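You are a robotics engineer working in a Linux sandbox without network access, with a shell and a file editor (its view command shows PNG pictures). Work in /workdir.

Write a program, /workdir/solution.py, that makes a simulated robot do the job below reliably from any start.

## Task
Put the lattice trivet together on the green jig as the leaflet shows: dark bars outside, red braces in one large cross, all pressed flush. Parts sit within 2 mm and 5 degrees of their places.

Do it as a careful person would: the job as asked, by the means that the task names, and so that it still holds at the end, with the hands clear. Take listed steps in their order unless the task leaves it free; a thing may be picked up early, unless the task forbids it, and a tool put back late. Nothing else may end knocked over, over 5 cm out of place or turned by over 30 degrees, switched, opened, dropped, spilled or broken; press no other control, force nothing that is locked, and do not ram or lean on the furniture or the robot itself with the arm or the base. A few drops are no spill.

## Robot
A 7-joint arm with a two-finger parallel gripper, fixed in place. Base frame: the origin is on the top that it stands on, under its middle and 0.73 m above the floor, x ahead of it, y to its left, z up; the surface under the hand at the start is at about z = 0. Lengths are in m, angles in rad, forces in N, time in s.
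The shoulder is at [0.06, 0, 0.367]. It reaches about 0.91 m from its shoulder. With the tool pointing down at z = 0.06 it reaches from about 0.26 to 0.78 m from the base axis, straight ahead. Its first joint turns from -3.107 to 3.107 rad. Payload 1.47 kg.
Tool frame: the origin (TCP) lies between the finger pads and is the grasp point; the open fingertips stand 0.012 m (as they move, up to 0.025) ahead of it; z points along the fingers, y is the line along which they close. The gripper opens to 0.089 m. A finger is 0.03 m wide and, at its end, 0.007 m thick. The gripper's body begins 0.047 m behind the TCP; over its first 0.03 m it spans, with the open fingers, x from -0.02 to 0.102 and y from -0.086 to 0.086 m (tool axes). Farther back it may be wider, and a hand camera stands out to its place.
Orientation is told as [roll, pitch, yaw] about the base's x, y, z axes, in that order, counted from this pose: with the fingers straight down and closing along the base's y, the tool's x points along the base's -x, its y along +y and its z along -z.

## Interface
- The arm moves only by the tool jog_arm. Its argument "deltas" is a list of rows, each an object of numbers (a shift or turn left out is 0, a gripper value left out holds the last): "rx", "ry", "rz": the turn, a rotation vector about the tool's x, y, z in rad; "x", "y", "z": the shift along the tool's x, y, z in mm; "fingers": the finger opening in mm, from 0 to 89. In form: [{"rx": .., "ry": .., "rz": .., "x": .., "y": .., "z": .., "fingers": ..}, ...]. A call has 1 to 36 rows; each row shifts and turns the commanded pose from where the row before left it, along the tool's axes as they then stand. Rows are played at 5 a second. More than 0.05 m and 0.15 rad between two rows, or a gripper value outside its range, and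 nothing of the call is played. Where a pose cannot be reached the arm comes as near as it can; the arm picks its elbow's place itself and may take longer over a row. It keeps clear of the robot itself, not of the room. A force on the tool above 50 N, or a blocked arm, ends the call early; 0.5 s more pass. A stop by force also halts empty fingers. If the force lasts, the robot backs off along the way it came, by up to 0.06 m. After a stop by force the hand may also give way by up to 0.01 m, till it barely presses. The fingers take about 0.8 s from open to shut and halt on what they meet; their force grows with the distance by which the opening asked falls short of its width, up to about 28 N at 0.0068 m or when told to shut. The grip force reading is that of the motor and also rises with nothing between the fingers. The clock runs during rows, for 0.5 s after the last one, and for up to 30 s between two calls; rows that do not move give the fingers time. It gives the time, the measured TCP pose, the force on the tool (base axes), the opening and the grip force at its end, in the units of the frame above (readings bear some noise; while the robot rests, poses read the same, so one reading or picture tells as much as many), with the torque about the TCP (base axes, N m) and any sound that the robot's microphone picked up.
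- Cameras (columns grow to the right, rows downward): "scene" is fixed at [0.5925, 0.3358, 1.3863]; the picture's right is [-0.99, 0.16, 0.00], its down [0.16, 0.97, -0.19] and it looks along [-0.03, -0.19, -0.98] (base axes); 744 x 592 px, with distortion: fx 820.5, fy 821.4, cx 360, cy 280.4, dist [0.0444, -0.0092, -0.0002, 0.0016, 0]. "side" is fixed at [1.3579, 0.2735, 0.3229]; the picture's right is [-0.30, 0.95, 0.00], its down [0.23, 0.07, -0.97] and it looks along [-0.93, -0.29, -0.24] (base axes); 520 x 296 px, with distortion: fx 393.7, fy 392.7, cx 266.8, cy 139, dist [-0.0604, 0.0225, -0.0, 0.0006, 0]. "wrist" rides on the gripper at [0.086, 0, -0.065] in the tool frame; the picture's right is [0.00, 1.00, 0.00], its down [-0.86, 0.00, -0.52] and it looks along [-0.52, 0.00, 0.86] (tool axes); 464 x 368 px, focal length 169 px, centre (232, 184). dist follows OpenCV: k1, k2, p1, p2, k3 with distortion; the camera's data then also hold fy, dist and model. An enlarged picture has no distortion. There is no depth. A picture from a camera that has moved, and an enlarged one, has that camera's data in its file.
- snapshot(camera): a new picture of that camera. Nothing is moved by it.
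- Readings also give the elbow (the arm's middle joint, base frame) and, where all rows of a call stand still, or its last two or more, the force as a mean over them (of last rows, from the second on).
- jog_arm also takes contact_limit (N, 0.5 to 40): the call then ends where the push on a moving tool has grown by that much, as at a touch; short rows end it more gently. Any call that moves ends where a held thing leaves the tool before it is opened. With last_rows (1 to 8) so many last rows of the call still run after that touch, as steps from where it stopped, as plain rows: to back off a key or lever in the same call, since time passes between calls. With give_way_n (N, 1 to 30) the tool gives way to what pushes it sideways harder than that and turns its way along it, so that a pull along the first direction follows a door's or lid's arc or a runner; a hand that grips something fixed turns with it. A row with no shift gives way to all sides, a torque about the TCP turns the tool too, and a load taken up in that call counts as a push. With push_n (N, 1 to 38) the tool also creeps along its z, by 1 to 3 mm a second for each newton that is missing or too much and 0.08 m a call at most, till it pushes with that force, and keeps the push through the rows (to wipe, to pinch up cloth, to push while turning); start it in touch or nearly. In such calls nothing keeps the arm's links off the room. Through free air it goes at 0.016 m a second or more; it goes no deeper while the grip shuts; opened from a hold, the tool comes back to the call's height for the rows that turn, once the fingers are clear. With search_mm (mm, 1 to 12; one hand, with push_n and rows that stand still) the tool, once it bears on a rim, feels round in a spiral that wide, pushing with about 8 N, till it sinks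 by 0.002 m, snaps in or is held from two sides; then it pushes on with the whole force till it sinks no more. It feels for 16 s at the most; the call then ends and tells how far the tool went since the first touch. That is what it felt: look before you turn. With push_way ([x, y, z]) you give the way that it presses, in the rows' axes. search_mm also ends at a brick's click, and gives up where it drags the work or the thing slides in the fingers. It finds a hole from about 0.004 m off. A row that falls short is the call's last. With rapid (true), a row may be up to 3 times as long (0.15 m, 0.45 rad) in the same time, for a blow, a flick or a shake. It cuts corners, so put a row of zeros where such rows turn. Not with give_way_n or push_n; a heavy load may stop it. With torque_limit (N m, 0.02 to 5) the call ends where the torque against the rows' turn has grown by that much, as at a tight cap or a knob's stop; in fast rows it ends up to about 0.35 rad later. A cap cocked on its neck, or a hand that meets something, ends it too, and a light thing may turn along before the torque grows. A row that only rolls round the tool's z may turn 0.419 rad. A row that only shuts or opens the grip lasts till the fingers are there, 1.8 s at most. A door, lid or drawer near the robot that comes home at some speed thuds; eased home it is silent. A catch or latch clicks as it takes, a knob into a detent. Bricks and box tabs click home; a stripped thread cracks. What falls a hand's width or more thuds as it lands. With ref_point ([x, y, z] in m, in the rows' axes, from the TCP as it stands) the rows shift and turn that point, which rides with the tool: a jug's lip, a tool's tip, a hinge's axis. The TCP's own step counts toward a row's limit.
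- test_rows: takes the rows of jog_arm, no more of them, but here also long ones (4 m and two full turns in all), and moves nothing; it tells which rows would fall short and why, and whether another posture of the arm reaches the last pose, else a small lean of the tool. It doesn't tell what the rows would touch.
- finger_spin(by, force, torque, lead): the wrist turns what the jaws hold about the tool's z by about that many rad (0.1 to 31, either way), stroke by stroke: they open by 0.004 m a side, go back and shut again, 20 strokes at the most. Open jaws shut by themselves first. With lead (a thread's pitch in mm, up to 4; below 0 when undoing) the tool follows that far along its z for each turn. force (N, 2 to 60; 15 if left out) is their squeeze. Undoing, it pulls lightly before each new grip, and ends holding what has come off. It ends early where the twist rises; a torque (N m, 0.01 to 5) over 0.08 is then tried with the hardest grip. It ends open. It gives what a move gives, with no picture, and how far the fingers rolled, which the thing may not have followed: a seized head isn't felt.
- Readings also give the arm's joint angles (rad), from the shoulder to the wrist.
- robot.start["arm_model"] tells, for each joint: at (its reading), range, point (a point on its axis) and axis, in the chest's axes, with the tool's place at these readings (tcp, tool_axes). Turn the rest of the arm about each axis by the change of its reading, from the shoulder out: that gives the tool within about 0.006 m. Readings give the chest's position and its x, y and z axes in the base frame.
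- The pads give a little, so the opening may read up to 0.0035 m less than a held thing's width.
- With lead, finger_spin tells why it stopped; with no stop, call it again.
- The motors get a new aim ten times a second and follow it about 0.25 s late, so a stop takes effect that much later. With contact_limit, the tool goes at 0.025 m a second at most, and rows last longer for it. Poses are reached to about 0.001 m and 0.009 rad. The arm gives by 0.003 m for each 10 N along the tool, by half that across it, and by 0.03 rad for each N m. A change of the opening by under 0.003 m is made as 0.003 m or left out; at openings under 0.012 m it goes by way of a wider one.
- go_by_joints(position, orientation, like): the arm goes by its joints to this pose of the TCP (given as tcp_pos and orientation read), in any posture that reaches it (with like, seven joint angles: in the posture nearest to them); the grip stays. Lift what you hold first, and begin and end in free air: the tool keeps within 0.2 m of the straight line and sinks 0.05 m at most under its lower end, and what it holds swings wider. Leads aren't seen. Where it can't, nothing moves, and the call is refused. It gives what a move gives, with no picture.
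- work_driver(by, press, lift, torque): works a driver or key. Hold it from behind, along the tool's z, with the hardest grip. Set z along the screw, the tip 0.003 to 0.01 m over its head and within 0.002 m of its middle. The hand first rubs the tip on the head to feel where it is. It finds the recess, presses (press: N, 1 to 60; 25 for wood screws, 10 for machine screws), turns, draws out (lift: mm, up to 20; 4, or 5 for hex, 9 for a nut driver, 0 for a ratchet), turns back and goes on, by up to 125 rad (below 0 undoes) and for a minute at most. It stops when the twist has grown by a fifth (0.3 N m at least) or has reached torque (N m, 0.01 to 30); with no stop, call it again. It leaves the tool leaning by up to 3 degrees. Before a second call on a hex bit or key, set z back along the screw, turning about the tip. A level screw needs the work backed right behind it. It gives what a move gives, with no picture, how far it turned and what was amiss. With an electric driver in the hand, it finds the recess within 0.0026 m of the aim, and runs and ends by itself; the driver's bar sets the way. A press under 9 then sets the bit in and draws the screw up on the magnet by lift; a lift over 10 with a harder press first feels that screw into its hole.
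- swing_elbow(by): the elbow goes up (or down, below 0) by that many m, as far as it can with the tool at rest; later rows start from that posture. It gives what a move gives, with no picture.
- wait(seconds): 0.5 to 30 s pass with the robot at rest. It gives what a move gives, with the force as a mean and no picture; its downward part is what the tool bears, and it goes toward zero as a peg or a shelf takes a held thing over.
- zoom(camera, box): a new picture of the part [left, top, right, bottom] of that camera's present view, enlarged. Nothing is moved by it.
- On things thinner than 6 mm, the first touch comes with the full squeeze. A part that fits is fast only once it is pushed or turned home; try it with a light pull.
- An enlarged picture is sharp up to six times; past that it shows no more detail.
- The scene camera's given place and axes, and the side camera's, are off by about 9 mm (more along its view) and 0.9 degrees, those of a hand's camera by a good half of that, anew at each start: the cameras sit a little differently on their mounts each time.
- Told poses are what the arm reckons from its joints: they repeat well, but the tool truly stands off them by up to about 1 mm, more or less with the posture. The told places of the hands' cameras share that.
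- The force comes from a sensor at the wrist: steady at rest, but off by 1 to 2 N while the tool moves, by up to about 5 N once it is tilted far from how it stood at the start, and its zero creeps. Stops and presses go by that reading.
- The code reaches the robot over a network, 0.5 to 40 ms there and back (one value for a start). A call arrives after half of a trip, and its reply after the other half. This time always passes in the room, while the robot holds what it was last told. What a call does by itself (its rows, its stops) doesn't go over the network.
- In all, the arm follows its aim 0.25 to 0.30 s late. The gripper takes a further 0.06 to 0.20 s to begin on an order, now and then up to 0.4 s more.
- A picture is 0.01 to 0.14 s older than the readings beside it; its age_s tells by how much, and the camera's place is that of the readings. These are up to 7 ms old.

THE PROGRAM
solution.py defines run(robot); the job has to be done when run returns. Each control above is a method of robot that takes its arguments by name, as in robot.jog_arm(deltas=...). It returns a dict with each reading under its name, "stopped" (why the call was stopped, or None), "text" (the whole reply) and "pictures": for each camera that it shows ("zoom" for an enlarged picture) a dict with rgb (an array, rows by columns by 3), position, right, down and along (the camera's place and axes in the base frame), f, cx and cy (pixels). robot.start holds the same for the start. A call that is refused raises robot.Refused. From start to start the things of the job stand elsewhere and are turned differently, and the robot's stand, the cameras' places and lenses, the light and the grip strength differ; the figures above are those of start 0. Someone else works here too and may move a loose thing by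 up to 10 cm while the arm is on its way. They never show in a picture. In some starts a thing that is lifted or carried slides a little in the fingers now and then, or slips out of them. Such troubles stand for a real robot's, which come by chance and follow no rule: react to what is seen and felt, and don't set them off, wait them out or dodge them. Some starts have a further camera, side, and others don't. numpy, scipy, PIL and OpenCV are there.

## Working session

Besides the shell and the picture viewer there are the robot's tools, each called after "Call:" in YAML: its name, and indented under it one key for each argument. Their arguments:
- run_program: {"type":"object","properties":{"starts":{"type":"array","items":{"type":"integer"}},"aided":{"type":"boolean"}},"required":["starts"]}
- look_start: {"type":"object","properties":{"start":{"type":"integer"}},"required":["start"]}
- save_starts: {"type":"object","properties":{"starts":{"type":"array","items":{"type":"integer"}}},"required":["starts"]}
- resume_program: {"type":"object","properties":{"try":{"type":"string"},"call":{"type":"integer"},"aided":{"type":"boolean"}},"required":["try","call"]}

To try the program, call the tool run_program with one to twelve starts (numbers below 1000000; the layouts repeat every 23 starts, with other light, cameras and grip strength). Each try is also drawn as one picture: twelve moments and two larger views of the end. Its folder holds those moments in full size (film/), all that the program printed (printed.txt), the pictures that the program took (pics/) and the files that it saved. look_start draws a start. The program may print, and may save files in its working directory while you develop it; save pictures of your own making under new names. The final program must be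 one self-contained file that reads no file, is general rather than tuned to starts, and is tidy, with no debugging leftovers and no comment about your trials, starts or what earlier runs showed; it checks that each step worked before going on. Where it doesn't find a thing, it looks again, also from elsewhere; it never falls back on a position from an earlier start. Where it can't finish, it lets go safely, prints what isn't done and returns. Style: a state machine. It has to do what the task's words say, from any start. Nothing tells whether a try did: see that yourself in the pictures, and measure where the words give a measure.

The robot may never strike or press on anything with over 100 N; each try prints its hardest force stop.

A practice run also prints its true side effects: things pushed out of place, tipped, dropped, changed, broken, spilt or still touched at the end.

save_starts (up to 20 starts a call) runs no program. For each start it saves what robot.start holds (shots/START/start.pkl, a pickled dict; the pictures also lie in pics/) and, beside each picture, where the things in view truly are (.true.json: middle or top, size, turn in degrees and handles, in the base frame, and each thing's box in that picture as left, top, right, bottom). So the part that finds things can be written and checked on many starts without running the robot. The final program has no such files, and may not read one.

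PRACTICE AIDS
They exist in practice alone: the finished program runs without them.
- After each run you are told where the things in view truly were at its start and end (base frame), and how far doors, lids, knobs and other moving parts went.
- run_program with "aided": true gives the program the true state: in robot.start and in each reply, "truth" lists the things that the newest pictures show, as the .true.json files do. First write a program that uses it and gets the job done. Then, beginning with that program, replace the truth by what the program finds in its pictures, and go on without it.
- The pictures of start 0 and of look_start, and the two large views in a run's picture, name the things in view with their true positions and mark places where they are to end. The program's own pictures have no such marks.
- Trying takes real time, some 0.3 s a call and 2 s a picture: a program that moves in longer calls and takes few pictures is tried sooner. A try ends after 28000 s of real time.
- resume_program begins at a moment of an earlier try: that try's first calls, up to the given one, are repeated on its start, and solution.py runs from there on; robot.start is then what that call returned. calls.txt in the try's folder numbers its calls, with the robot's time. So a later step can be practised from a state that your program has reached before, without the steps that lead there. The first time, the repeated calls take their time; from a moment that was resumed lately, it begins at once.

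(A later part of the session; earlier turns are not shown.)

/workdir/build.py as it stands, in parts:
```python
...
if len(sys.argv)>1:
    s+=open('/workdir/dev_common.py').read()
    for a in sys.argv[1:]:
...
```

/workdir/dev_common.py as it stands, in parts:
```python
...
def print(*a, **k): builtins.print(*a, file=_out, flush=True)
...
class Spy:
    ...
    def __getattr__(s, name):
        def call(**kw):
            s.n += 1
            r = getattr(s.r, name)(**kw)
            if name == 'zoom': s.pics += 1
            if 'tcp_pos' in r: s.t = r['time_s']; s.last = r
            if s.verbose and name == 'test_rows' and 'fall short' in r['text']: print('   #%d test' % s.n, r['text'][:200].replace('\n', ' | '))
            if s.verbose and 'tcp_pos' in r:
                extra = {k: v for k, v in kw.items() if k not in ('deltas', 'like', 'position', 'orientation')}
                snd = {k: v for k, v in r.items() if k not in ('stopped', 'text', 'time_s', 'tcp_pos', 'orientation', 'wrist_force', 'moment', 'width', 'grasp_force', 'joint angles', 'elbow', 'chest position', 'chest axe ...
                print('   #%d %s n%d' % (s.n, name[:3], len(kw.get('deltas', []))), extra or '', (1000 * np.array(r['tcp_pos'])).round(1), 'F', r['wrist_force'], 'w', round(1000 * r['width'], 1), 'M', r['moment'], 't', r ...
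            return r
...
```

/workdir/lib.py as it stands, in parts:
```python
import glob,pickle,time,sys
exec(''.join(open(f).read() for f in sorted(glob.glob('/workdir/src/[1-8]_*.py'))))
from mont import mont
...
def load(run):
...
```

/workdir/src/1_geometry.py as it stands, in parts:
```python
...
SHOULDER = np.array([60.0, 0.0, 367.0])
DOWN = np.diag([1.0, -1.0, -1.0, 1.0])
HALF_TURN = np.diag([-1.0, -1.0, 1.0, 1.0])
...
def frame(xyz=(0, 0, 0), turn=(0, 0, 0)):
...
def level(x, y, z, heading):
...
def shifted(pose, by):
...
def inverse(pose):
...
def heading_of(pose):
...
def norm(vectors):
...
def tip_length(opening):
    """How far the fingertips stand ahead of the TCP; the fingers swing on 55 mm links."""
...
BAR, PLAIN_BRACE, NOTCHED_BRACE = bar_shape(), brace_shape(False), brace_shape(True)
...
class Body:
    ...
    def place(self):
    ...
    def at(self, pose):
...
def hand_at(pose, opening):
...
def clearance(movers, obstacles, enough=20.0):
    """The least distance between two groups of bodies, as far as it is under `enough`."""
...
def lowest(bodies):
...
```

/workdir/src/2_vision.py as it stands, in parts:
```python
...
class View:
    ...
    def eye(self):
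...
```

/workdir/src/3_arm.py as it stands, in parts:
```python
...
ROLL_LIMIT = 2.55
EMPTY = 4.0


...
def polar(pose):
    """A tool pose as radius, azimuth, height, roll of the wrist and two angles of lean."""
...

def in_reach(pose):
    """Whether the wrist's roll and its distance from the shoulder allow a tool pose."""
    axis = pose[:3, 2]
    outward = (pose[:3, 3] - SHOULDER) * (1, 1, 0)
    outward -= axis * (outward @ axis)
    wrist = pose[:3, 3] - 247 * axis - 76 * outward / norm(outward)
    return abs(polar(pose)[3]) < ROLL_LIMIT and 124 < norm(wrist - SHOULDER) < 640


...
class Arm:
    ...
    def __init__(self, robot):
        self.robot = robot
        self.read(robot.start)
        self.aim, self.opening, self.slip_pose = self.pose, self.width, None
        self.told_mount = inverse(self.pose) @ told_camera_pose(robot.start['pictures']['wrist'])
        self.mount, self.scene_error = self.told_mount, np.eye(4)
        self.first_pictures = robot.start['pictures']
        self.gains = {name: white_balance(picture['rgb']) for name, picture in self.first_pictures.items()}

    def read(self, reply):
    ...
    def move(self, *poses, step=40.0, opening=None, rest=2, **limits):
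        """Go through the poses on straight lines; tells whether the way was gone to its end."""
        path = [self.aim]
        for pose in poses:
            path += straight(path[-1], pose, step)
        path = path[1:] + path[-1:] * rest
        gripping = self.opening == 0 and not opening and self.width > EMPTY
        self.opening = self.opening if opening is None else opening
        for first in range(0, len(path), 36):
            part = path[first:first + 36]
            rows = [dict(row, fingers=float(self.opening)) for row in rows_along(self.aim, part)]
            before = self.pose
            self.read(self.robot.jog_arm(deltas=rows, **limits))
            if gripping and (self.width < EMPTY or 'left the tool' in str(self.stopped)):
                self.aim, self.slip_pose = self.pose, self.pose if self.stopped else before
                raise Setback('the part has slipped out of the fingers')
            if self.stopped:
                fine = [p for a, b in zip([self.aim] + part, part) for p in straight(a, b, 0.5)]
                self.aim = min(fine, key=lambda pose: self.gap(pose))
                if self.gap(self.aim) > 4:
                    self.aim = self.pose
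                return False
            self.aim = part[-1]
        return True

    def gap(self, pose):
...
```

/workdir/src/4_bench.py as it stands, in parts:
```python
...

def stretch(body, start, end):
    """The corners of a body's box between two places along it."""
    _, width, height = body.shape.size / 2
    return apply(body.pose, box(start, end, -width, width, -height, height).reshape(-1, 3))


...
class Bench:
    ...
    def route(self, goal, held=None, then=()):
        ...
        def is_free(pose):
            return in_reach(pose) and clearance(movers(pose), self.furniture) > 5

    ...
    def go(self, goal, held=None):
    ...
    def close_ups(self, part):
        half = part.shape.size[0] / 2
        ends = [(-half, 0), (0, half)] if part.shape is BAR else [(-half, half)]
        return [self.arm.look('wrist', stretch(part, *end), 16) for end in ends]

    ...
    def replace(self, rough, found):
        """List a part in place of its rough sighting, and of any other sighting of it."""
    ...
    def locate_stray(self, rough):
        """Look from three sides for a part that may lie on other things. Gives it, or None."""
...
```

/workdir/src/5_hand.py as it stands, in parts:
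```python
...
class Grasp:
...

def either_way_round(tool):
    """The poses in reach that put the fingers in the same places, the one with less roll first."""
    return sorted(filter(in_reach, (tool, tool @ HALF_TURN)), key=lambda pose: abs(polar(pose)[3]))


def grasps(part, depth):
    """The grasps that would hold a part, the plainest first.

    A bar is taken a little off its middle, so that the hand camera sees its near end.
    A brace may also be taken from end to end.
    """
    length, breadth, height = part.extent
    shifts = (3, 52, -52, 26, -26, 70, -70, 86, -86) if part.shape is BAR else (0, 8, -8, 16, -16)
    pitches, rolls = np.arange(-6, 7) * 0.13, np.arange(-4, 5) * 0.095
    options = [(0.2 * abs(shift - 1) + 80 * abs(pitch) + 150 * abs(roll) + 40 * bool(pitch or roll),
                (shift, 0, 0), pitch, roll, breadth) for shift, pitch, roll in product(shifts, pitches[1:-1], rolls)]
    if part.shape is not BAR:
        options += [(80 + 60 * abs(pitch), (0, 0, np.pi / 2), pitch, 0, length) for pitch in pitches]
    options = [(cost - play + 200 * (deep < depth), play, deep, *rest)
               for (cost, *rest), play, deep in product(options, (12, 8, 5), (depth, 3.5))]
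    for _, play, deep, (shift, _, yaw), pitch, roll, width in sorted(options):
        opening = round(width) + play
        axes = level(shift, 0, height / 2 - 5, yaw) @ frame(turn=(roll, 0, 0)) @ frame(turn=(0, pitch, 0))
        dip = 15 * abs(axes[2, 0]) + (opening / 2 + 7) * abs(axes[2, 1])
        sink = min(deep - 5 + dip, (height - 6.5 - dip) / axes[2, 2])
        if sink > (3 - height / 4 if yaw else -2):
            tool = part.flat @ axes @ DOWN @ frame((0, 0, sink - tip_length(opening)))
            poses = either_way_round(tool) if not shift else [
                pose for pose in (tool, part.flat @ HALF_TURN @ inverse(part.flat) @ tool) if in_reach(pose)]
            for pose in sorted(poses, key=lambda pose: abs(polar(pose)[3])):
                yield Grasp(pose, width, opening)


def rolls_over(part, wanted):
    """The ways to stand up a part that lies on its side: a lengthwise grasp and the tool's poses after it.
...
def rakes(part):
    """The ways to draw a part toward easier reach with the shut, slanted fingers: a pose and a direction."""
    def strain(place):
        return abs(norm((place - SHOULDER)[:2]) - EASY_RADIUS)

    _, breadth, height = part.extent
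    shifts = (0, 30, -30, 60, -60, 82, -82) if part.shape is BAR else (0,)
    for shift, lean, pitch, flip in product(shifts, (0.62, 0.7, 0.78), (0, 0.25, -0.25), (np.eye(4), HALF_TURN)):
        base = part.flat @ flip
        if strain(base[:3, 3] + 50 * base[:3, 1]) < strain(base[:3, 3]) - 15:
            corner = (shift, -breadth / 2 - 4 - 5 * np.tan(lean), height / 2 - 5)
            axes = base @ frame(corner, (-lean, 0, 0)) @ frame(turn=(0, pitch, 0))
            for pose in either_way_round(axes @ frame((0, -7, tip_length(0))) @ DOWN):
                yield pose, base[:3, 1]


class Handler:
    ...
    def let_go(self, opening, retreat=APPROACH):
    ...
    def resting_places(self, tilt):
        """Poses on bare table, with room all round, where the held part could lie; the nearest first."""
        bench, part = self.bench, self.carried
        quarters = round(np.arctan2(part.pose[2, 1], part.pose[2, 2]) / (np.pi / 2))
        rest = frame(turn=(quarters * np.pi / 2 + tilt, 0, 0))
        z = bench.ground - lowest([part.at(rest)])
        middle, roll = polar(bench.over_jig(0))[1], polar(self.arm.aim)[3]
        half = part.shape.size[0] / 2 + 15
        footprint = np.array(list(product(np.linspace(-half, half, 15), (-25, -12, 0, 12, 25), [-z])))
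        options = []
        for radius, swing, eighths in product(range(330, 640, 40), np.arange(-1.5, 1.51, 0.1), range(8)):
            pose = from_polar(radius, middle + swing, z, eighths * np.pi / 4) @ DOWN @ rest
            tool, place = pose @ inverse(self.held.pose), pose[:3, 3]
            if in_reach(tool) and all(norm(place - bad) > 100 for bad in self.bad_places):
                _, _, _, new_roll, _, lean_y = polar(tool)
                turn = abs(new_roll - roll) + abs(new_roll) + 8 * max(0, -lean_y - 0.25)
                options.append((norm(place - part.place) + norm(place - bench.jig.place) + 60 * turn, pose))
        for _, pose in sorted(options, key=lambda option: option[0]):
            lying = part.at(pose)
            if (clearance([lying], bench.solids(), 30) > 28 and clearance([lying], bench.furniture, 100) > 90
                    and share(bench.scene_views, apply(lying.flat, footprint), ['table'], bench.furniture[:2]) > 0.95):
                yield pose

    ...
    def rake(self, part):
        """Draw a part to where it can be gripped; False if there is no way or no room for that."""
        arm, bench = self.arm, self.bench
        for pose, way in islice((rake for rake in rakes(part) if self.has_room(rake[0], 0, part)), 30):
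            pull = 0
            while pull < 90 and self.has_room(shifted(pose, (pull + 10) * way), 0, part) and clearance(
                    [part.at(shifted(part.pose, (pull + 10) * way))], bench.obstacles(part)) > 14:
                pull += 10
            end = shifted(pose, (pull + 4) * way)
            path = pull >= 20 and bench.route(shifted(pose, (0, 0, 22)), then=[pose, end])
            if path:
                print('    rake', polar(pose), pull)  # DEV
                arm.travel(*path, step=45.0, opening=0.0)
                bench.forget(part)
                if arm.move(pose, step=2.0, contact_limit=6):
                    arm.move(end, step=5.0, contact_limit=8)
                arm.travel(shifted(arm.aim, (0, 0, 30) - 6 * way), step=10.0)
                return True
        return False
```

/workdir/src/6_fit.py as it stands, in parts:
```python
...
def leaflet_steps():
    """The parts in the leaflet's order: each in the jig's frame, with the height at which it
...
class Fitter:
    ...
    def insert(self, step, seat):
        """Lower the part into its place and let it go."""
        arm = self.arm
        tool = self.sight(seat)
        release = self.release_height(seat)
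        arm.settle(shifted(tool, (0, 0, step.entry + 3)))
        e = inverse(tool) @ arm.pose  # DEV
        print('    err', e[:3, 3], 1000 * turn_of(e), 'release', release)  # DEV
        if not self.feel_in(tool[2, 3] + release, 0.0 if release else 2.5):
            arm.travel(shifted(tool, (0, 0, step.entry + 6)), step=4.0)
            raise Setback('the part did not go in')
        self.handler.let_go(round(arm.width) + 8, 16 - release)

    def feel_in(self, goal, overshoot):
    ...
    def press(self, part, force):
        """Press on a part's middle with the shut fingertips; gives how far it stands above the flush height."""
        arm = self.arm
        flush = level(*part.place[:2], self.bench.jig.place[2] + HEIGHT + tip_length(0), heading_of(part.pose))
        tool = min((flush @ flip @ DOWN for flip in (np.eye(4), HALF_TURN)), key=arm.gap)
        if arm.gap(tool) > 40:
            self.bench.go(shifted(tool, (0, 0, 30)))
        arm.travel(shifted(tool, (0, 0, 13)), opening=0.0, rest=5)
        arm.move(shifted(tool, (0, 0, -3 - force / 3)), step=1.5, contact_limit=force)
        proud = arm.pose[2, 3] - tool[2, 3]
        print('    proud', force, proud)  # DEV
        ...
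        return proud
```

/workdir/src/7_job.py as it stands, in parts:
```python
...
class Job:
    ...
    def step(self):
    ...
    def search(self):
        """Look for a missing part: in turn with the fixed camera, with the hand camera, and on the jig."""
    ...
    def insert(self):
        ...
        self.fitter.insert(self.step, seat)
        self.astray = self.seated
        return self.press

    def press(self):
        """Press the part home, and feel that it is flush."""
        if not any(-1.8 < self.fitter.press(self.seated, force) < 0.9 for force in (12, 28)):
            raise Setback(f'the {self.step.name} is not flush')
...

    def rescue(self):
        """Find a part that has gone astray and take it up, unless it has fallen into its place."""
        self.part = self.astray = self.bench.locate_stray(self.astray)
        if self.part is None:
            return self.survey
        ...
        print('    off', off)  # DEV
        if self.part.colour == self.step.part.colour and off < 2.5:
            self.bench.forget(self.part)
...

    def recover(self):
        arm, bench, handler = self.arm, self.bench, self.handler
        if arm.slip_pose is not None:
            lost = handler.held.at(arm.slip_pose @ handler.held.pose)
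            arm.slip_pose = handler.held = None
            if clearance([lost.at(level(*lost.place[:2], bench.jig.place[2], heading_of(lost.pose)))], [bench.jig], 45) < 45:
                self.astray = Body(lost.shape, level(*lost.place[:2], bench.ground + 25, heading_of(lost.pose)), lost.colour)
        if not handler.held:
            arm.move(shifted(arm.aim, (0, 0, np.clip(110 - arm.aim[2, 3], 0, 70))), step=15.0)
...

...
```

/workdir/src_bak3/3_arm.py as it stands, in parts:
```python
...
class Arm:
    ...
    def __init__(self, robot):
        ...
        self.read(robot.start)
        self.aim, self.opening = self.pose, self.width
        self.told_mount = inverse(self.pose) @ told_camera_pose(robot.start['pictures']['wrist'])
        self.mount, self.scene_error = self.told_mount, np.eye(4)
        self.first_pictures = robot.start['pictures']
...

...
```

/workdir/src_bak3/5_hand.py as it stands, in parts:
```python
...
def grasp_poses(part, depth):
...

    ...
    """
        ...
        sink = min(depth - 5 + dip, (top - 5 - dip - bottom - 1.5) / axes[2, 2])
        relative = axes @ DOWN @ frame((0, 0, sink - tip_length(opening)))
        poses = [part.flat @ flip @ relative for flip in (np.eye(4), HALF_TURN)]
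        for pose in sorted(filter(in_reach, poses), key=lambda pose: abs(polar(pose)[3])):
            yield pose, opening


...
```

```bash
cd /workdir && cat > ed.py <<'EOF'
def sub(f,a,b,n=1):
    f='/workdir/src/'+f if not f.startswith('/') else f
    s=open(f).read(); assert s.count(a)>=1,(f,a); open(f,'w').write(s.replace(a,b) if n==0 else s.replace(a,b,n))
G,V,A,B,H,F,J='1_geometry.py 2_vision.py 3_arm.py 4_bench.py 5_hand.py 6_fit.py 7_job.py'.split()
EOF
python3 - <<'EOF'
from ed import *
sub(H,'''            tool = part.flat @ axes @ DOWN @ frame((0, 0, sink - tip_length(opening)))
            poses = either_way_round(tool) if not shift else [
                pose for pose in (tool, part.flat @ HALF_TURN @ inverse(part.flat) @ tool) if in_reach(pose)]
            for pose in sorted(poses, key=lambda pose: abs(polar(pose)[3])):
                yield Grasp(pose, width, opening)
''','''            relative = axes @ DOWN @ frame((0, 0, sink - tip_length(opening)))
            for pose in by_roll([part.flat @ relative, part.flat @ HALF_TURN @ relative]):
                yield Grasp(pose, width, opening)
''')
sub(H,'''def either_way_round(tool):
    """The poses in reach that put the fingers in the same places, the one with less roll first."""
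    return sorted(filter(in_reach, (tool, tool @ HALF_TURN)), key=lambda pose: abs(polar(pose)[3]))
''','''def by_roll(poses):
    """Those tool poses that are in reach, the one with the least roll of the wrist first."""
    return sorted(filter(in_reach, poses), key=lambda pose: abs(polar(pose)[3]))
''')
sub(H,'''            for pose in either_way_round(axes @ frame((0, -7, tip_length(0))) @ DOWN):
''','''            tool = axes @ frame((0, -7, tip_length(0))) @ DOWN
            for pose in by_roll([tool, tool @ HALF_TURN]):
''')
sub(H,'''                (shift, 0, 0), pitch, roll, breadth)''','''                shift, 0, pitch, roll, breadth)''')
sub(H,'''(80 + 60 * abs(pitch), (0, 0, np.pi / 2), pitch, 0, length)''','''(80 + 60 * abs(pitch), 0, np.pi / 2, pitch, 0, length)''')
sub(H,'''(shift, _, yaw), pitch''','''shift, yaw, pitch''')
sub(H,'8 * max(0, -lean_y - 0.25)','15 * max(0, -lean_y - 0.25)')
sub(A,'''        self.aim, self.opening, self.slip_pose = self.pose, self.width, None
''','''        self.aim, self.opening = self.pose, self.width
        self.gripping, self.slip_pose = False, None
''')
sub(A,'''        gripping = self.opening == 0 and not opening and self.width > EMPTY
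''','')
sub(A,'''            if gripping and (self.width < EMPTY or 'left the tool' in str(self.stopped)):
''','''            gripped, self.gripping = self.gripping, self.opening == 0 and self.width > EMPTY
            if gripped and self.opening == 0 and not self.gripping:
''')
sub(F,'''        self.handler.let_go(round(arm.width) + 8, 16 - release)
''','')
sub(F,'''"""Lower the part into its place and let it go."""''','''"""Lower the part into its place."""''')
sub(F,'''        tool = min((flush @ flip @ DOWN for flip in (np.eye(4), HALF_TURN)), key=arm.gap)
''','''        tool = min((flush @ DOWN, flush @ HALF_TURN @ DOWN), key=lambda pose: arm.gap(pose) + 1000 * (not in_reach(pose)))
''')
sub(J,'''        self.astray = self.seated
        return self.press
''','''        self.astray = self.seated
        self.handler.let_go(round(self.arm.width) + 8, 15)
        return self.press
''')
sub(J,'-1.8 < self.fitter.press(self.seated, force) < 0.9','-1.9 < self.fitter.press(self.seated, force) < 1.3')
sub(J,'''        self.part = self.astray = self.bench.locate_stray(self.astray)
''','''        pressed = self.astray.known
        self.part = self.astray = self.bench.locate_stray(self.astray)
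''')
sub(J,'''if self.part.colour == self.step.part.colour and off < 2.5:''','''if self.part.colour == self.step.part.colour and off < 2.5 and not pressed:''')
sub(J,'''        if arm.slip_pose is not None:
            lost = handler.held.at(arm.slip_pose @ handler.held.pose)
            arm.slip_pose = handler.held = None
            if clearance([lost.at(level(*lost.place[:2], bench.jig.place[2], heading_of(lost.pose)))], [bench.jig], 45) < 45:
                self.astray = Body(lost.shape, level(*lost.place[:2], bench.ground + 25, heading_of(lost.pose)), lost.colour)
''','''        if handler.held and not arm.gripping:
            held, handler.held = handler.held, None
            pose = arm.last_grip @ held.pose
            fallen = Body(held.shape, level(*pose[:2, 3], bench.ground + 22, heading_of(pose)), held.colour)
            if clearance([fallen], [bench.jig], 45) < 45:
                self.astray = fallen
''')
sub(A,'''self.gripping, self.slip_pose = False, None''','''self.gripping, self.last_grip = False, self.pose''')
sub(A,'''self.aim, self.slip_pose = self.pose''','''self.aim, self.last_grip = self.pose''')
sub('/workdir/dev_common.py',"""'M', r['moment'], 't', r['time_s'],""","""'M', r['moment'], 'q', np.round(r['joint angles'], 1), 't', r['time_s'],""")
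EOF
cat > sm.py <<'EOF'
import sys,glob,re
for d in sorted(glob.glob('/workdir/runs/'+sys.argv[1]+'*')):
    out=[]; n=0
    for l in open(d+'/log.txt'):
        w=l.split()
        if not w: continue
        if l.startswith('   #'):
            n=w[0]
            if w[1]=='go_' and len(out)>0: out.append('JOINTS')
            if 'stopped' in l and 'touch' not in l and ' test ' not in l and 'left the tool' not in l: out.append('\n  %s <%s>'%(n,l[l.index('stopped'):].strip()[:90]))
            m=re.search(r"'(sound[^']*|heard[^']*)': (.*?)[,}]",l)
            if m: out.append('(%s)'%m.group(2))
        elif w[0]=='STATE':
            if w[1]=='take': out.append('T'+w[2])
            elif w[1] not in ('choose','insert','press','recover','inspect','calibrate'): out.append(w[1])
        elif w[0]=='push': out.append('p')
        elif w[0]=='proud' and abs(float(w[2]))>0.8: out.append('PROUD%.1f'%float(w[2]))
        elif w[0]=='held' and w[1]=='SLID': out.append('SLID(%s %s)'%(n,' '.join(w[2:5])))
        elif not l.startswith(' ') and w[0] not in ('CHECKPOINT','The'): out.append('\n  %s [%s]'%(n,l.strip()[:80]))
    print(d.split('/')[-1],' '.join(out))
EOF
python3 build.py dev && python3 - <<'EOF'
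exec(open('/workdir/lib.py').read())
import time
b=Body(BAR,level(789.1,-401.5,8,1.1495),'light',True)
t=time.time(); print(len(list(grasps(b,7.5))),time.time()-t)
for p,w in list(rakes(b))[:4]: print(polar(p),w,lowest(hand_at(p,0)),clearance(hand_at(p,0),[b]))
b=Body(PLAIN_BRACE,level(803,-367.8,8,1.1),'red',True)
for g in list(grasps(b,6))[:3]: print(polar(g.pose),g.width,g.opening,lowest(hand_at(g.pose,g.opening)),clearance(hand_at(g.pose,g.opening),[b]))
b=Body(PLAIN_BRACE,level(500,0,8,0.3),'red',True)
for g in list(grasps(b,6))[:3]: print(polar(g.pose),g.width,g.opening,lowest(hand_at(g.pose,g.opening)),clearance(hand_at(g.pose,g.opening),[b]))
S=leaflet_steps()
for shape,k in ((BAR,0),(BAR,4),(NOTCHED_BRACE,8),(NOTCHED_BRACE,9),(PLAIN_BRACE,10)):
    b=Body(shape,level(450,0,shape.size[1]/2,0)@frame(turn=(np.pi/2,0,0)),'red',True)
    for g,T in rolls_over(b,S[k].part):
        end=b.at(T[-1]@inverse(g.pose)@b.pose)
        print(k,polar(g.pose),polar(T[-1]),'low',round(lowest(hand_at(g.pose,g.opening)),1),round(lowest(hand_at(T[-1],g.opening)),1),round(lowest([end]),1),'clear',round(clearance(hand_at(g.pose,g.opening),[b]),2),end.pose[2,:3])
EOF
```

```text
1757 lines
0 0.8609957695007324
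[817.911  -0.46   25.655  -0.011  -0.007  -0.65 ] 55.50000000000013 68 1.5 4.667380000879863
[817.321  -0.459  26.431  -0.011  -0.007  -0.65 ] 55.50000000000013 64 1.5 3.246077782859473
[816.918  -0.459  26.962  -0.011  -0.007  -0.65 ] 55.50000000000013 61 1.5 2.1801011193441013
[440.     0.    34.96   0.3    0.     0.  ] 10.0 22 10.000000000000004 5.999999999999972
[447.649   0.005  34.96    0.295   0.      0.   ] 10.0 22 10.000000000000004 5.999999999999972
[432.364  -0.005  34.96    0.305   0.      0.   ] 10.0 22 10.000000000000004 5.999999999999972
0 [390.328  -0.041  26.439  -1.53    0.      0.   ] [390.734   0.061  34.949  -1.632  -1.198   0.074] low 2.9 9.8 3.0 clear 1.0 [0.    0.362 0.932]
4 [390.026   0.012  34.317  -1.582  -0.96    0.011] [391.542  -0.089  27.906  -1.482   0.209   0.019] low 8.5 1.8 3.0 clear 0.7 [-0.     0.39  -0.921]
8 [390.328  -0.041  24.169  -1.53    0.      0.   ] [390.61    0.056  34.127  -1.627  -1.198   0.067] low 4.3 9.0 3.0 clear 3.54 [0.    0.362 0.932]
9 [390.328   0.041  24.169   1.53    0.      0.   ] [390.61   -0.056  34.127   1.627   1.198   0.067] low 4.3 9.0 3.0 clear 3.54 [ 0.     0.362 -0.932]
10 [390.328  -0.041  24.169  -1.53    0.      0.   ] [390.61    0.056  34.127  -1.627  -1.198   0.067] low 4.3 9.0 3.0 clear 3.54 [0.    0.362 0.932]
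10 [390.328   0.041  24.169   1.53    0.      0.   ] [390.61   -0.056  34.127   1.627   1.198   0.067] low 4.3 9.0 3.0 clear 3.54 [ 0.     0.362 -0.932]
```

```bash
cd /workdir && python3 - <<'EOF'
from ed import *
sub(H,'sink - tip_length(opening)','sink - tip_length(width)')
sub(A,'def in_reach(pose):','def in_reach(pose, stretch=EASY_STRETCH):')
sub(A,'124 < norm(wrist - SHOULDER) < 640','124 < norm(wrist - SHOULDER) < stretch')
sub(A,'EMPTY = 4.0\n','EASY_STRETCH, FULL_STRETCH = 640.0, 648.0\nEMPTY = 4.0\n')
sub(B,'return in_reach(pose) and clearance','return in_reach(pose, FULL_STRETCH) and clearance')
sub(H,'''def by_roll(poses):''','''def by_roll(poses, stretch=EASY_STRETCH):''')
sub(H,'sorted(filter(in_reach, poses), key','sorted((pose for pose in poses if in_reach(pose, stretch)), key')
sub(H,'''    for shift, lean, pitch, flip in product(shifts, (0.62, 0.7, 0.78), (0, 0.25, -0.25), (np.eye(4), HALF_TURN)):
''','''    for stretch, shift, lean, pitch, flip in product(
            (EASY_STRETCH, 644, FULL_STRETCH), shifts, (0.62, 0.75, 0.88), (0, 0.25, -0.25), (np.eye(4), HALF_TURN)):
''')
sub(H,'by_roll([tool, tool @ HALF_TURN]):','by_roll([tool, tool @ HALF_TURN], stretch):')
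sub(H,'-breadth / 2 - 4 - 5 * np.tan(lean), height / 2 - 5)','-breadth / 2 - 3.5 - 4.5 * np.tan(lean), height / 2 - 4.5)')
sub(B,'def stretch(body, start, end):','def section(body, start, end):')
sub(B,'stretch(part, *end)','section(part, *end)')
EOF
python3 build.py dev && python3 - <<'EOF'
exec(open('/workdir/lib.py').read())
b=Body(BAR,level(789.1,-401.5,8,1.1495),'light',True)
for p,w in list(rakes(b))[:4]: print(polar(p),w,lowest(hand_at(p,0)),clearance(hand_at(p,0),[b]))
EOF
```

```text
1759 lines
[833.031  -0.503  32.362  -1.489   0.072  -0.877] [-0.913  0.409  0.   ] 11.5 -0.2043172546136951
[833.031  -0.503  32.362   1.653   0.072  -0.877] [-0.913  0.409  0.   ] 11.5 -0.2043172546136951
[831.112  -0.467  32.362  -1.525   0.04   -0.879] [-0.913  0.409  0.   ] 11.5 -0.2043172546136951
[831.112  -0.467  32.362   1.617   0.04   -0.879] [-0.913  0.409  0.   ] 11.5 -0.2043172546136951
```

```bash
cd /workdir && python3 - <<'EOF'
from ed import *
sub(H,'''                if arm.move(pose, step=2.0, contact_limit=6):
                    arm.move(end, step=5.0, contact_limit=8)
''','''                arm.move(pose, step=2.0, contact_limit=4)
                if arm.gap(pose) < 4:
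                    arm.move(shifted(arm.aim, (pull + 4) * way), step=5.0, contact_limit=10)
''')
EOF
python3 build.py dev
```

```text
1760 lines
```

Call:
run_program:
  starts: [25,10,26,29,27,34,46]

```text
start 25: the program ran to its end; ended at 872 s after 592 calls; force stops 0; side effects: none; picture: runs/017_start25/film.png
truly, at the start (base frame, m): 
truly, at the end (base frame, m): dark lattice bar middle [0.62, -0.088, 0.02], turned -45.0 degrees; dark lattice bar middle [0.509, -0.087, 0.02], turned 45.0 degrees; pale lattice bar middle [0.583, -0.124, 0.02], turned 135.0 degrees; pale lattice bar middle [0.583, -0.161, 0.02], turned -135.0 degrees; pale lattice bar middle [0.546, -0.161, 0.02], turned 135.0 degrees; pale lattice bar middle [0.546, -0.124, 0.02], turned -135.0 degrees; dark lattice bar middle [0.509, -0.198, 0.02], turned 135.0 degrees; dark lattice bar middle [0.62, -0.198, 0.02], turned 45.0 degrees; corner brace middle [0.565, -0.07, 0.02], turned 90.0 degrees; corner brace middle [0.638, -0.143, 0.02], turned -180.0 degrees; corner brace middle [0.564, -0.216, 0.02], turned 91.0 degrees; corner brace middle [0.49, -0.143, 0.02], turned 180.0 degrees; notched centre brace middle [0.565, -0.143, 0.02], turned 0.0 degrees; notched centre brace middle [0.565, -0.143, 0.02], turned -90.0 degrees; leaflet middle [0.824, 0.05, 0.133], turned -51.0 degrees
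placed 14 real 960 cpu 54 calls 592 pics 203 t 871

start 10: the program ran to its end; ended at 682 s after 450 calls; force stops 0; side effects: none; picture: runs/017_start10/film.png
truly, at the start (base frame, m): 
truly, at the end (base frame, m): dark lattice bar middle [0.4, -0.376, 0.02], turned -180.0 degrees; dark lattice bar middle [0.322, -0.298, 0.02], turned -90.0 degrees; pale lattice bar middle [0.4, -0.324, 0.02], turned -180.0 degrees; pale lattice bar middle [0.374, -0.298, 0.02], turned -90.0 degrees; pale lattice bar middle [0.4, -0.272, 0.02], turned 0.0 degrees; pale lattice bar middle [0.426, -0.298, 0.02], turned -90.0 degrees; dark lattice bar middle [0.4, -0.22, 0.02], turned -180.0 degrees; dark lattice bar middle [0.478, -0.298, 0.02], turned -90.0 degrees; corner brace middle [0.452, -0.35, 0.02], turned 135.0 degrees; corner brace middle [0.452, -0.246, 0.02], turned 44.0 degrees; corner brace middle [0.348, -0.246, 0.02], turned -45.0 degrees; corner brace middle [0.348, -0.35, 0.02], turned 45.0 degrees; notched centre brace middle [0.4, -0.298, 0.02], turned 45.0 degrees; notched centre brace middle [0.4, -0.298, 0.02], turned 135.0 degrees; leaflet middle [0.394, -0.621, 0.133], turned 176.0 degrees
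placed 14 real 745 cpu 37 calls 450 pics 146 t 682

start 26: the program ran to its end; ended at 861 s after 565 calls; force stops 0; side effects: none; picture: runs/017_start26/film.png
truly, at the start (base frame, m): 
truly, at the end (base frame, m): dark lattice bar middle [0.5, 0.08, 0.02], turned 180.0 degrees; dark lattice bar middle [0.578, 0.002, 0.02], turned 90.0 degrees; pale lattice bar middle [0.5, 0.028, 0.02], turned 0.0 degrees; pale lattice bar middle [0.526, 0.002, 0.02], turned -90.0 degrees; pale lattice bar middle [0.5, -0.024, 0.02], turned -180.0 degrees; pale lattice bar middle [0.474, 0.002, 0.02], turned -90.0 degrees; dark lattice bar middle [0.5, -0.076, 0.02], turned 180.0 degrees; dark lattice bar middle [0.422, 0.002, 0.02], turned 90.0 degrees; corner brace middle [0.448, -0.05, 0.02], turned -135.0 degrees; corner brace middle [0.553, -0.05, 0.02], turned 135.0 degrees; corner brace middle [0.448, 0.054, 0.02], turned -45.0 degrees; corner brace middle [0.553, 0.054, 0.02], turned 45.0 degrees; notched centre brace middle [0.5, 0.002, 0.02], turned -135.0 degrees; notched centre brace middle [0.5, 0.002, 0.02], turned 135.0 degrees; leaflet middle [0.464, -0.331, 0.133], turned 179.0 degrees
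placed 14 real 923 cpu 45 calls 565 pics 180 t 860

start 29: the program ran to its end; ended at 822 s after 540 calls; force stops 0; side effects: none; picture: runs/017_start29/film.png
truly, at the start (base frame, m): 
truly, at the end (base frame, m): 
placed 14 real 876 cpu 44 calls 540 pics 179 t 821

start 27: the program ran to its end; ended at 750 s after 518 calls; force stops 0; side effects: none; picture: runs/017_start27/film.png
truly, at the start (base frame, m): 
truly, at the end (base frame, m): dark lattice bar middle [0.5, 0.08, 0.02], turned -180.0 degrees; dark lattice bar middle [0.422, 0.002, 0.02], turned -90.0 degrees; pale lattice bar middle [0.5, 0.028, 0.02], turned -180.0 degrees; pale lattice bar middle [0.474, 0.002, 0.02], turned -90.0 degrees; pale lattice bar middle [0.5, -0.024, 0.02], turned 180.0 degrees; pale lattice bar middle [0.526, 0.002, 0.02], turned -90.0 degrees; dark lattice bar middle [0.5, -0.076, 0.02], turned 0.0 degrees; dark lattice bar middle [0.578, 0.002, 0.02], turned 90.0 degrees; corner brace middle [0.553, -0.05, 0.02], turned -45.0 degrees; corner brace middle [0.448, 0.054, 0.02], turned 135.0 degrees; corner brace middle [0.448, -0.05, 0.02], turned -135.0 degrees; corner brace middle [0.552, 0.055, 0.02], turned 45.0 degrees; notched centre brace middle [0.5, 0.002, 0.02], turned 45.0 degrees; notched centre brace middle [0.5, 0.002, 0.02], turned 135.0 degrees; leaflet middle [0.518, -0.319, 0.133], turned -179.0 degrees
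placed 14 real 835 cpu 46 calls 518 pics 179 t 749

start 34: the program ran to its end; ended at 735 s after 494 calls; force stops 0; side effects: none; picture: runs/017_start34/film.png
truly, at the start (base frame, m): 
truly, at the end (base frame, m): dark lattice bar middle [0.5, -0.026, 0.02], turned 180.0 degrees; dark lattice bar middle [0.422, 0.052, 0.02], turned -90.0 degrees; pale lattice bar middle [0.5, 0.026, 0.02], turned 0.0 degrees; pale lattice bar middle [0.474, 0.052, 0.02], turned -90.0 degrees; pale lattice bar middle [0.5, 0.078, 0.02], turned 0.0 degrees; pale lattice bar middle [0.526, 0.052, 0.02], turned -90.0 degrees; dark lattice bar middle [0.5, 0.13, 0.02], turned 180.0 degrees; dark lattice bar middle [0.578, 0.052, 0.02], turned -90.0 degrees; corner brace middle [0.448, 0.0, 0.02], turned -134.0 degrees; corner brace middle [0.551, 0.0, 0.02], turned -45.0 degrees; corner brace middle [0.448, 0.104, 0.02], turned 135.0 degrees; corner brace middle [0.552, 0.104, 0.02], turned -134.0 degrees; notched centre brace middle [0.5, 0.052, 0.02], turned -135.0 degrees; notched centre brace middle [0.499, 0.052, 0.02], turned 135.0 degrees; leaflet middle [0.446, -0.276, 0.133], turned -176.0 degrees
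placed 14 real 813 cpu 38 calls 494 pics 161 t 734

start 46: the program ran to its end; ended at 720 s after 510 calls; force stops 0; side effects: none; picture: runs/017_start46/film.png
truly, at the start (base frame, m): 
truly, at the end (base frame, m): 
placed 5 real 739 cpu 45 calls 510 pics 182 t 719
```

```bash
cd /workdir; python3 sm.py 017
```

```text
017_start10 survey T0 p p T1 T2 T3 set_down JOINTS T3 T4 p T5 T6 T7 p T8 T9 T10 p T11 T12 SLID(#396 0.6 0.68 2.33) SLID(#399 0.6 0.77 -9.26) T13 set_down T13 finish 
  #449 [placed 14 real 745 cpu 37 calls 450 pics 146 t 682]
017_start25 survey T0 T1 T2 T3 T4 T5 make_room set_down T5 make_room survey T5 T6 
  #250 [Setback: the part has slipped out of the fingers.] survey T6 T7 set_down JOINTS roll_over roll_over roll_over T7 T8 T9 
  #417 [Setback: the part is not where it was.] survey T9 set_down T9 T10 T11 T12 
  #515 [Setback: the part has slipped out of the fingers.] rescue T12 set_down T12 p T13 finish 
  #591 [placed 14 real 960 cpu 54 calls 592 pics 203 t 871]
017_start26 survey T0 p PROUD1.5 PROUD1.3 
  #73 [Setback: the lower dark bar is not flush.] rescue T0 set_down JOINTS T0 p T1 p p T2 T3 set_down T3 T4 JOINTS T5 set_down T5 T6 p T7 set_down T7 T8 T9 set_down JOINTS T9 T10 T11 T12 T13 set_down T13 finish 
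  #564 [placed 14 real 923 cpu 45 calls 565 pics 180 t 860]
017_start27 survey T0 T1 SLID(#85 0.9 0.72 1.24) set_down T1 T2 set_down T2 T3 set_down T3 T4 T5 
  #241 [Setback: the part is not where it was.] survey T5 SLID(#270 0.88 0.85 -2.94) set_down 
  #279 [Setback: the place on the bench is not free.] set_down SLID(#281 0.65 0.95 12.41) T5 T6 p T7 set_down T7 T8 T9 T10 T11 T12 p T13 finish 
  #517 [placed 14 real 835 cpu 46 calls 518 pics 179 t 749]
017_start29 survey T0 p p T1 T2 p p p T3 
  #158 [Setback: the part is not where it was.] survey T3 set_down JOINTS T3 p p T4 T5 set_down T5 T6 T7 T8 T9 set_down 
  #376 [Setback: the part has slipped out of the fingers.] survey roll_over T9 set_down roll_over 
  #415 [Setback: the fingers did not close on the part.] survey roll_over T9 T10 SLID(#469 0.86 0.94 3.14) T11 T12 T13 finish 
  #539 [placed 14 real 876 cpu 44 calls 540 pics 179 t 821]
017_start34 survey T0 T1 set_down T1 p p p T2 set_down T2 T3 T4 T5 set_down T5 p T6 T7 p T8 T9 T10 T11 T12 set_down T12 SLID(#443 0.82 0.9 2.66) T13 set_down T13 finish 
  #493 [placed 14 real 813 cpu 38 calls 494 pics 161 t 734]
017_start46 survey T0 p p p T1 
  #83 [Setback: the part is not where it was.] survey T1 set_down T1 p p T2 T3 T4 T5 
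  #248 [Setback: the part has slipped out of the fingers.] survey roll_over T5 set_down roll_over roll_over roll_over 
  #322 [Setback: the part has slipped out of the fingers.] survey JOINTS roll_over roll_over roll_over roll_over roll_over JOINTS roll_over roll_over roll_over 
  #462 [Setback: the fingers met something on their way down.] survey roll_over roll_over roll_over 
  #505 [Not done: upper dark bar, upper light bar, upper light bar, lower middle brace, ] 
  #510 [placed 5 real 739 cpu 45 calls 510 pics 182 t 719]
```

View /workdir/runs/017_start46/film.png

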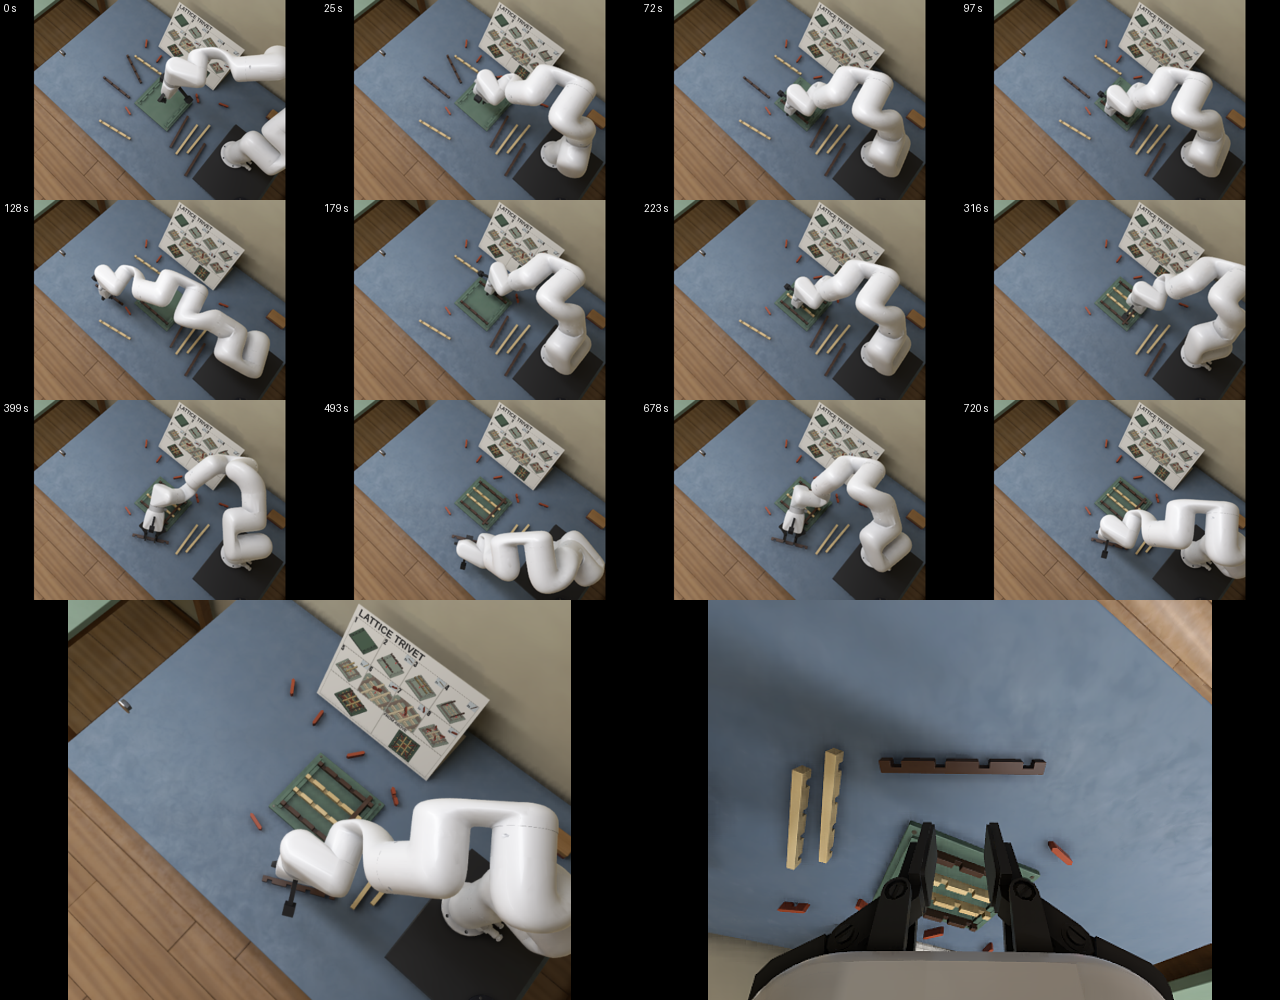

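```bash
cd /workdir && awk '/#283 /,/#345 /' runs/017_start46/log.txt | cut -c1-210 | grep -v CHECK | head -70
```

```text
   #283 jog n36  [435.4 170.5  53.8] F [-0.3, -2.7, 0.5] w 42.2 M [0.14, -0.03, -0.23] q [-0.8  1.   0.8  2.1  0.1  0.8 -2.3] t 392.4  {'mean force': [-0.04, -2.64, 0.35]}
   #284 jog n1  [435.3 170.4  53.9] F [-0.4, -2.7, 0.5] w 42.2 M [0.15, -0.04, -0.24] q [-0.8  1.   0.8  2.1  0.1  0.8 -2.3] t 393.2  {'mean force': [-0.32, -2.69, 0.51]}
    grasp [410.025   0.494  34.24    1.582   0.96    0.011] 43 [ 0.    -4.508 28.317]
    refit dark 0.97 0.103 [1.179 0.379 0.007]
   #287 jog n12  [428.4 182.6  43.7] F [-0.2, -2.6, 0.4] w 42.2 M [0.17, -0.02, -0.22] q [-0.8  1.   0.8  2.1  0.1  0.8 -2.3] t 396.4  {'mean force': [-0.23, -2.58, 0.42]}
   #288 jog n11 {'contact_limit': 6} [422.3 194.2  34.5] F [-0.3, -2.7, 0.7] w 42.2 M [0.13, -0.03, -0.22] q [-0.7  1.1  0.8  2.1  0.1  0.7 -2.3] t 399.2  {'mean force': [-0.29, -2.69, 0.63]}
   #289 jog n1  [422.4 194.1  34.5] F [-0.1, -2.7, 0.8] w 39.7 M [0.17, -0.05, -0.23] q [-0.7  1.1  0.8  2.1  0.1  0.7 -2.3] t 401.0  {'mean force': [-0.22, -2.72, 0.81]}
   #290 jog n15  [404.  229.5  28.1] F [-0.1, 0.9, 0.2] w 39.7 M [-0.11, -0.02, 0.0] q [ 0.8  0.5 -0.2  2.4 -0.4  0.3 -1. ] t 404.6  {'mean force': [0.18, 0.37, 0.17]}
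   #291 jog n4 {'contact_limit': 3} [403.3 228.9  27. ] F [0.0, 0.6, 0.9] w 39.7 M [-0.07, 0.0, -0.01] q [ 0.8  0.5 -0.2  2.4 -0.4  0.3 -1. ] t 405.8 stopped in row 4: touch {'mean force': [-0.65, 0.08, 3.07]}
    rolled 1.9451037335363406 [-0.002 -0.394 -0.919 11.08 ]
   #292 jog n4  [403.3 228.9  27. ] F [0.0, 0.8, 0.4] w 42.2 M [-0.11, 0.0, -0.02] q [ 0.8  0.5 -0.2  2.4 -0.4  0.3 -1. ] t 407.6  {'mean force': [0.01, 0.71, 0.55]}
   #293 jog n6  [400.  235.1  59.8] F [-0.2, 0.7, 0.3] w 42.2 M [-0.1, -0.03, -0.01] q [ 0.8  0.4 -0.2  2.4 -0.4  0.4 -1. ] t 409.4  {'mean force': [-0.15, 0.63, 0.43]}
STATE choose 5
STATE inspect 5
   #295 jog n7  [422.5 193.7  91.9] F [0.1, 0.3, 0.0] w 23.7 M [-0.05, 0.02, 0.0] q [ 0.4  0.3  0.1  2.5 -0.1  0.4 -1.5] t 411.6  {'mean force': [-0.08, 0.37, 0.35]}
    id dark [419.3 199.9   5.9] [0.281 0.214 0.194 0.076]
STATE choose 5
STATE roll_over 5
   #300 jog n13  [435.1 171.6  53.7] F [-0.2, -2.5, 0.5] w 42.2 M [0.14, -0.01, -0.22] q [-0.4  0.8  0.5  2.1  0.6  0.9 -2.6] t 415.9  {'mean force': [-0.14, -2.45, 0.28]}
    grasp [411.158   0.497  34.021   1.577   0.96    0.006] 43 [-0.048 -4.508 28.15 ]
    refit dark 0.99 0.109 [ 0.173  0.104 -0.042]
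   #303 jog n13  [427.3 184.4  42.4] F [-0.1, -2.6, 0.6] w 42.2 M [0.14, -0.01, -0.21] q [-0.4  0.8  0.5  2.1  0.6  0.9 -2.6] t 419.2  {'mean force': [-0.19, -2.64, 0.59]}
   #304 jog n10 {'contact_limit': 6} [421.  195.7  33.4] F [-0.3, -2.5, 0.6] w 42.2 M [0.15, -0.01, -0.22] q [-0.4  0.9  0.5  2.1  0.6  0.9 -2.6] t 421.8  {'mean force': [-0.25, -2.55, 0.61]}
   #305 jog n1  [421.2 195.7  33.8] F [-0.4, -2.7, 0.4] w 39.7 M [0.17, -0.02, -0.25] q [-0.4  0.9  0.5  2.1  0.6  0.9 -2.6] t 423.6  {'mean force': [-0.51, -2.63, 0.65]}
   #306 jog n15  [403.1 230.7  26.8] F [-0.1, 0.4, 0.5] w 39.7 M [-0.04, -0.06, 0.0] q [ 1.1  0.6 -0.4  2.4  0.   0.3 -1.3] t 427.2  {'mean force': [0.24, 0.2, 0.39]}
   #307 jog n3 {'contact_limit': 3} [403.  230.7  26.8] F [0.1, 0.6, 0.7] w 39.7 M [-0.05, -0.04, -0.01] q [ 1.1  0.6 -0.4  2.4  0.   0.3 -1.3] t 428.4  {'mean force': [0.06, 0.52, 0.74]}
    rolled 0.6089054055959036 [-0.004 -0.388 -0.922 11.677]
   #308 jog n4  [403.  230.7  26.8] F [-0.2, 0.6, 0.2] w 42.2 M [-0.07, -0.04, 0.0] q [ 1.1  0.6 -0.4  2.4  0.   0.3 -1.3] t 430.2  {'mean force': [-0.15, 0.56, 0.26]}
   #309 jog n6  [399.2 236.4  59.6] F [-0.1, 0.5, 0.2] w 42.2 M [-0.07, -0.04, -0.01] q [ 1.2  0.5 -0.5  2.4  0.   0.4 -1.3] t 432.0  {'mean force': [-0.26, 0.43, 0.26]}
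STATE choose 5
STATE inspect 5
   #311 jog n7  [422.2 195.8  91.8] F [-0.2, 0.2, 0.0] w 23.7 M [-0.03, -0.03, -0.01] q [ 0.8  0.3 -0.3  2.5  0.2  0.4 -1.7] t 434.2  {'mean force': [-0.09, 0.22, 0.26]}
    id dark [418.8 201.8   5.8] [0.286 0.22  0.2   0.084]
STATE choose 5
STATE roll_over 5
   #316 jog n13  [434.3 172.9  52.3] F [-0.3, -2.7, 0.4] w 42.2 M [0.17, -0.02, -0.25] q [ 0.   0.7  0.   2.   0.9  1.1 -2.8] t 438.5  {'mean force': [-0.32, -2.82, 0.15]}
    grasp [411.638   0.501  33.708   1.57    0.96   -0.   ] 43 [-0.11  -4.508 27.93 ]
    refit dark 0.93 0.113 [ 0.038  0.096 -0.109]
   #319 jog n13  [427.4 186.6  43.2] F [-0.4, -2.6, 0.3] w 42.2 M [0.17, -0.02, -0.25] q [ 0.   0.8  0.1  2.1  0.9  1.1 -2.8] t 441.9  {'mean force': [-0.29, -2.66, 0.43]}
   #320 jog n10 {'contact_limit': 6} [421.2 198.5  34.7] F [-0.1, -2.7, 0.4] w 42.2 M [0.17, 0.0, -0.21] q [ 0.   0.8  0.1  2.1  1.   1.1 -2.8] t 444.5  {'mean force': [-0.18, -2.64, 0.37]}
   #321 jog n1  [421.3 198.4  34.7] F [-0.2, -2.8, 0.5] w 39.7 M [0.19, -0.02, -0.23] q [ 0.   0.8  0.1  2.1  1.   1.1 -2.8] t 446.5  {'mean force': [-0.22, -2.76, 0.46]}
   #322 jog n15  [402.3 231.9  27.1] F [-0.4, 0.6, 0.1] w 0.0 M [-0.07, -0.07, 0.0] q [ 1.3  0.6 -0.5  2.4  0.4  0.3 -1.6] t 450.2 stopped in row 15: the held thing left the tool; the commanded pose is now the 
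Setback: the part has slipped out of the fingers.
STATE recover 5
   #323 jog n7  [402.2 231.8  97.5] F [-0.1, 0.4, 0.4] w 0.0 M [-0.02, -0.03, -0.01] q [ 1.5  0.4 -0.7  2.4  0.2  0.5 -1.5] t 452.2  {'mean force': [-0.26, 0.32, 0.41]}
STATE survey 5
   #325 jog n23  [346.7 -87.3 349.9] F [-0.1, 0.0, 0.3] w 0.0 M [0.0, -0.01, -0.02] q [ 2.1  0.8 -2.5  2.5  0.4  1.3 -0.4] t 457.4  {'mean force': [-0.29, 0.0, 0.32]}
STATE choose 5
   #331 jog n7  [419.3   2.1 349.9] F [-0.2, 0.0, 0.1] w 0.0 M [0.0, -0.02, -0.01] q [ 2.1  0.6 -2.3  2.3  0.5  1.3 -0.4] t 460.2  {'mean force': [0.16, 0.42, 0.05]}
   #332 go_ n0  [419.7   1.9 350.1] F [0.0, 0.2, 0.1] w 0.0 M [-0.03, 0.01, -0.01] q [ 0.  -0.4 -0.   2.4 -0.   1.2  0. ] t 463.7  
STATE inspect 5
   #334 jog n16  [353.2 286.1  66.6] F [-0.5, -0.2, -0.1] w 24.0 M [0.02, -0.08, -0.03] q [ 0.9  0.4 -0.3  2.4 -1.8 -0.1  2. ] t 467.9  {'mean force': [-0.54, -0.13, -0.16]}
    id dark [417.6 203.6   5.5] [0.218 0.203 0.132 0.072]
STATE choose 5
   #339 jog n16  [419.7   1.9 349.9] F [0.0, 0.2, 0.2] w 24.0 M [-0.03, 0.0, -0.01] q [-0.1 -0.4  0.1  2.4  0.   1.2 -0. ] t 473.0  {'mean force': [-0.46, -0.19, 0.51]}
STATE roll_over 5
   #341 jog n29  [432.5 175.5  53.1] F [-0.3, -2.8, 0.4] w 42.9 M [0.18, -0.03, -0.24] q [ 0.   0.7  0.   2.1  0.9  1.1 -2.8] t 479.4  {'mean force': [-0.24, -2.82, 0.21]}
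    grasp [411.434   0.507  33.785   1.56    0.96   -0.011] 43 [ 0.015 -4.508 28.266]
    refit dark 0.96 0.108 [0.521 0.235 0.291]
   #344 jog n12  [426.4 188.7  43.3] F [-0.1, -2.9, 0.3] w 42.9 M [0.19, 0.01, -0.23] q [ 0.   0.8  0.1  2.1  1.   1.1 -2.8] t 482.6  {'mean force': [-0.16, -2.82, 0.34]}
   #345 jog n11 {'contact_limit': 6} [420.3 200.   33.7] F [-0.2, -3.0, 0.4] w 42.9 M [0.18, -0.02, -0.25] q [ 0.   0.8  0.1  2.1  1.   1.1 -2.8] t 485.4  {'mean force': [-0.21, -2.95, 0.63]}
```

```bash
cd /workdir && python3 - <<'EOF'
exec(open('/workdir/lib.py').read())
V=load('017_start46')
print([(i,v.n) for i,v in enumerate(V) if 280<v.n<345])
EOF
```

```text
[(109, 285), (110, 286), (111, 296), (112, 297), (113, 298), (114, 301), (115, 302), (116, 312), (117, 313), (118, 314), (119, 317), (120, 318), (121, 326), (122, 327), (123, 328), (124, 329), (125, 335), (126, 336), (127, 337), (128, 342), (129, 343)]
```

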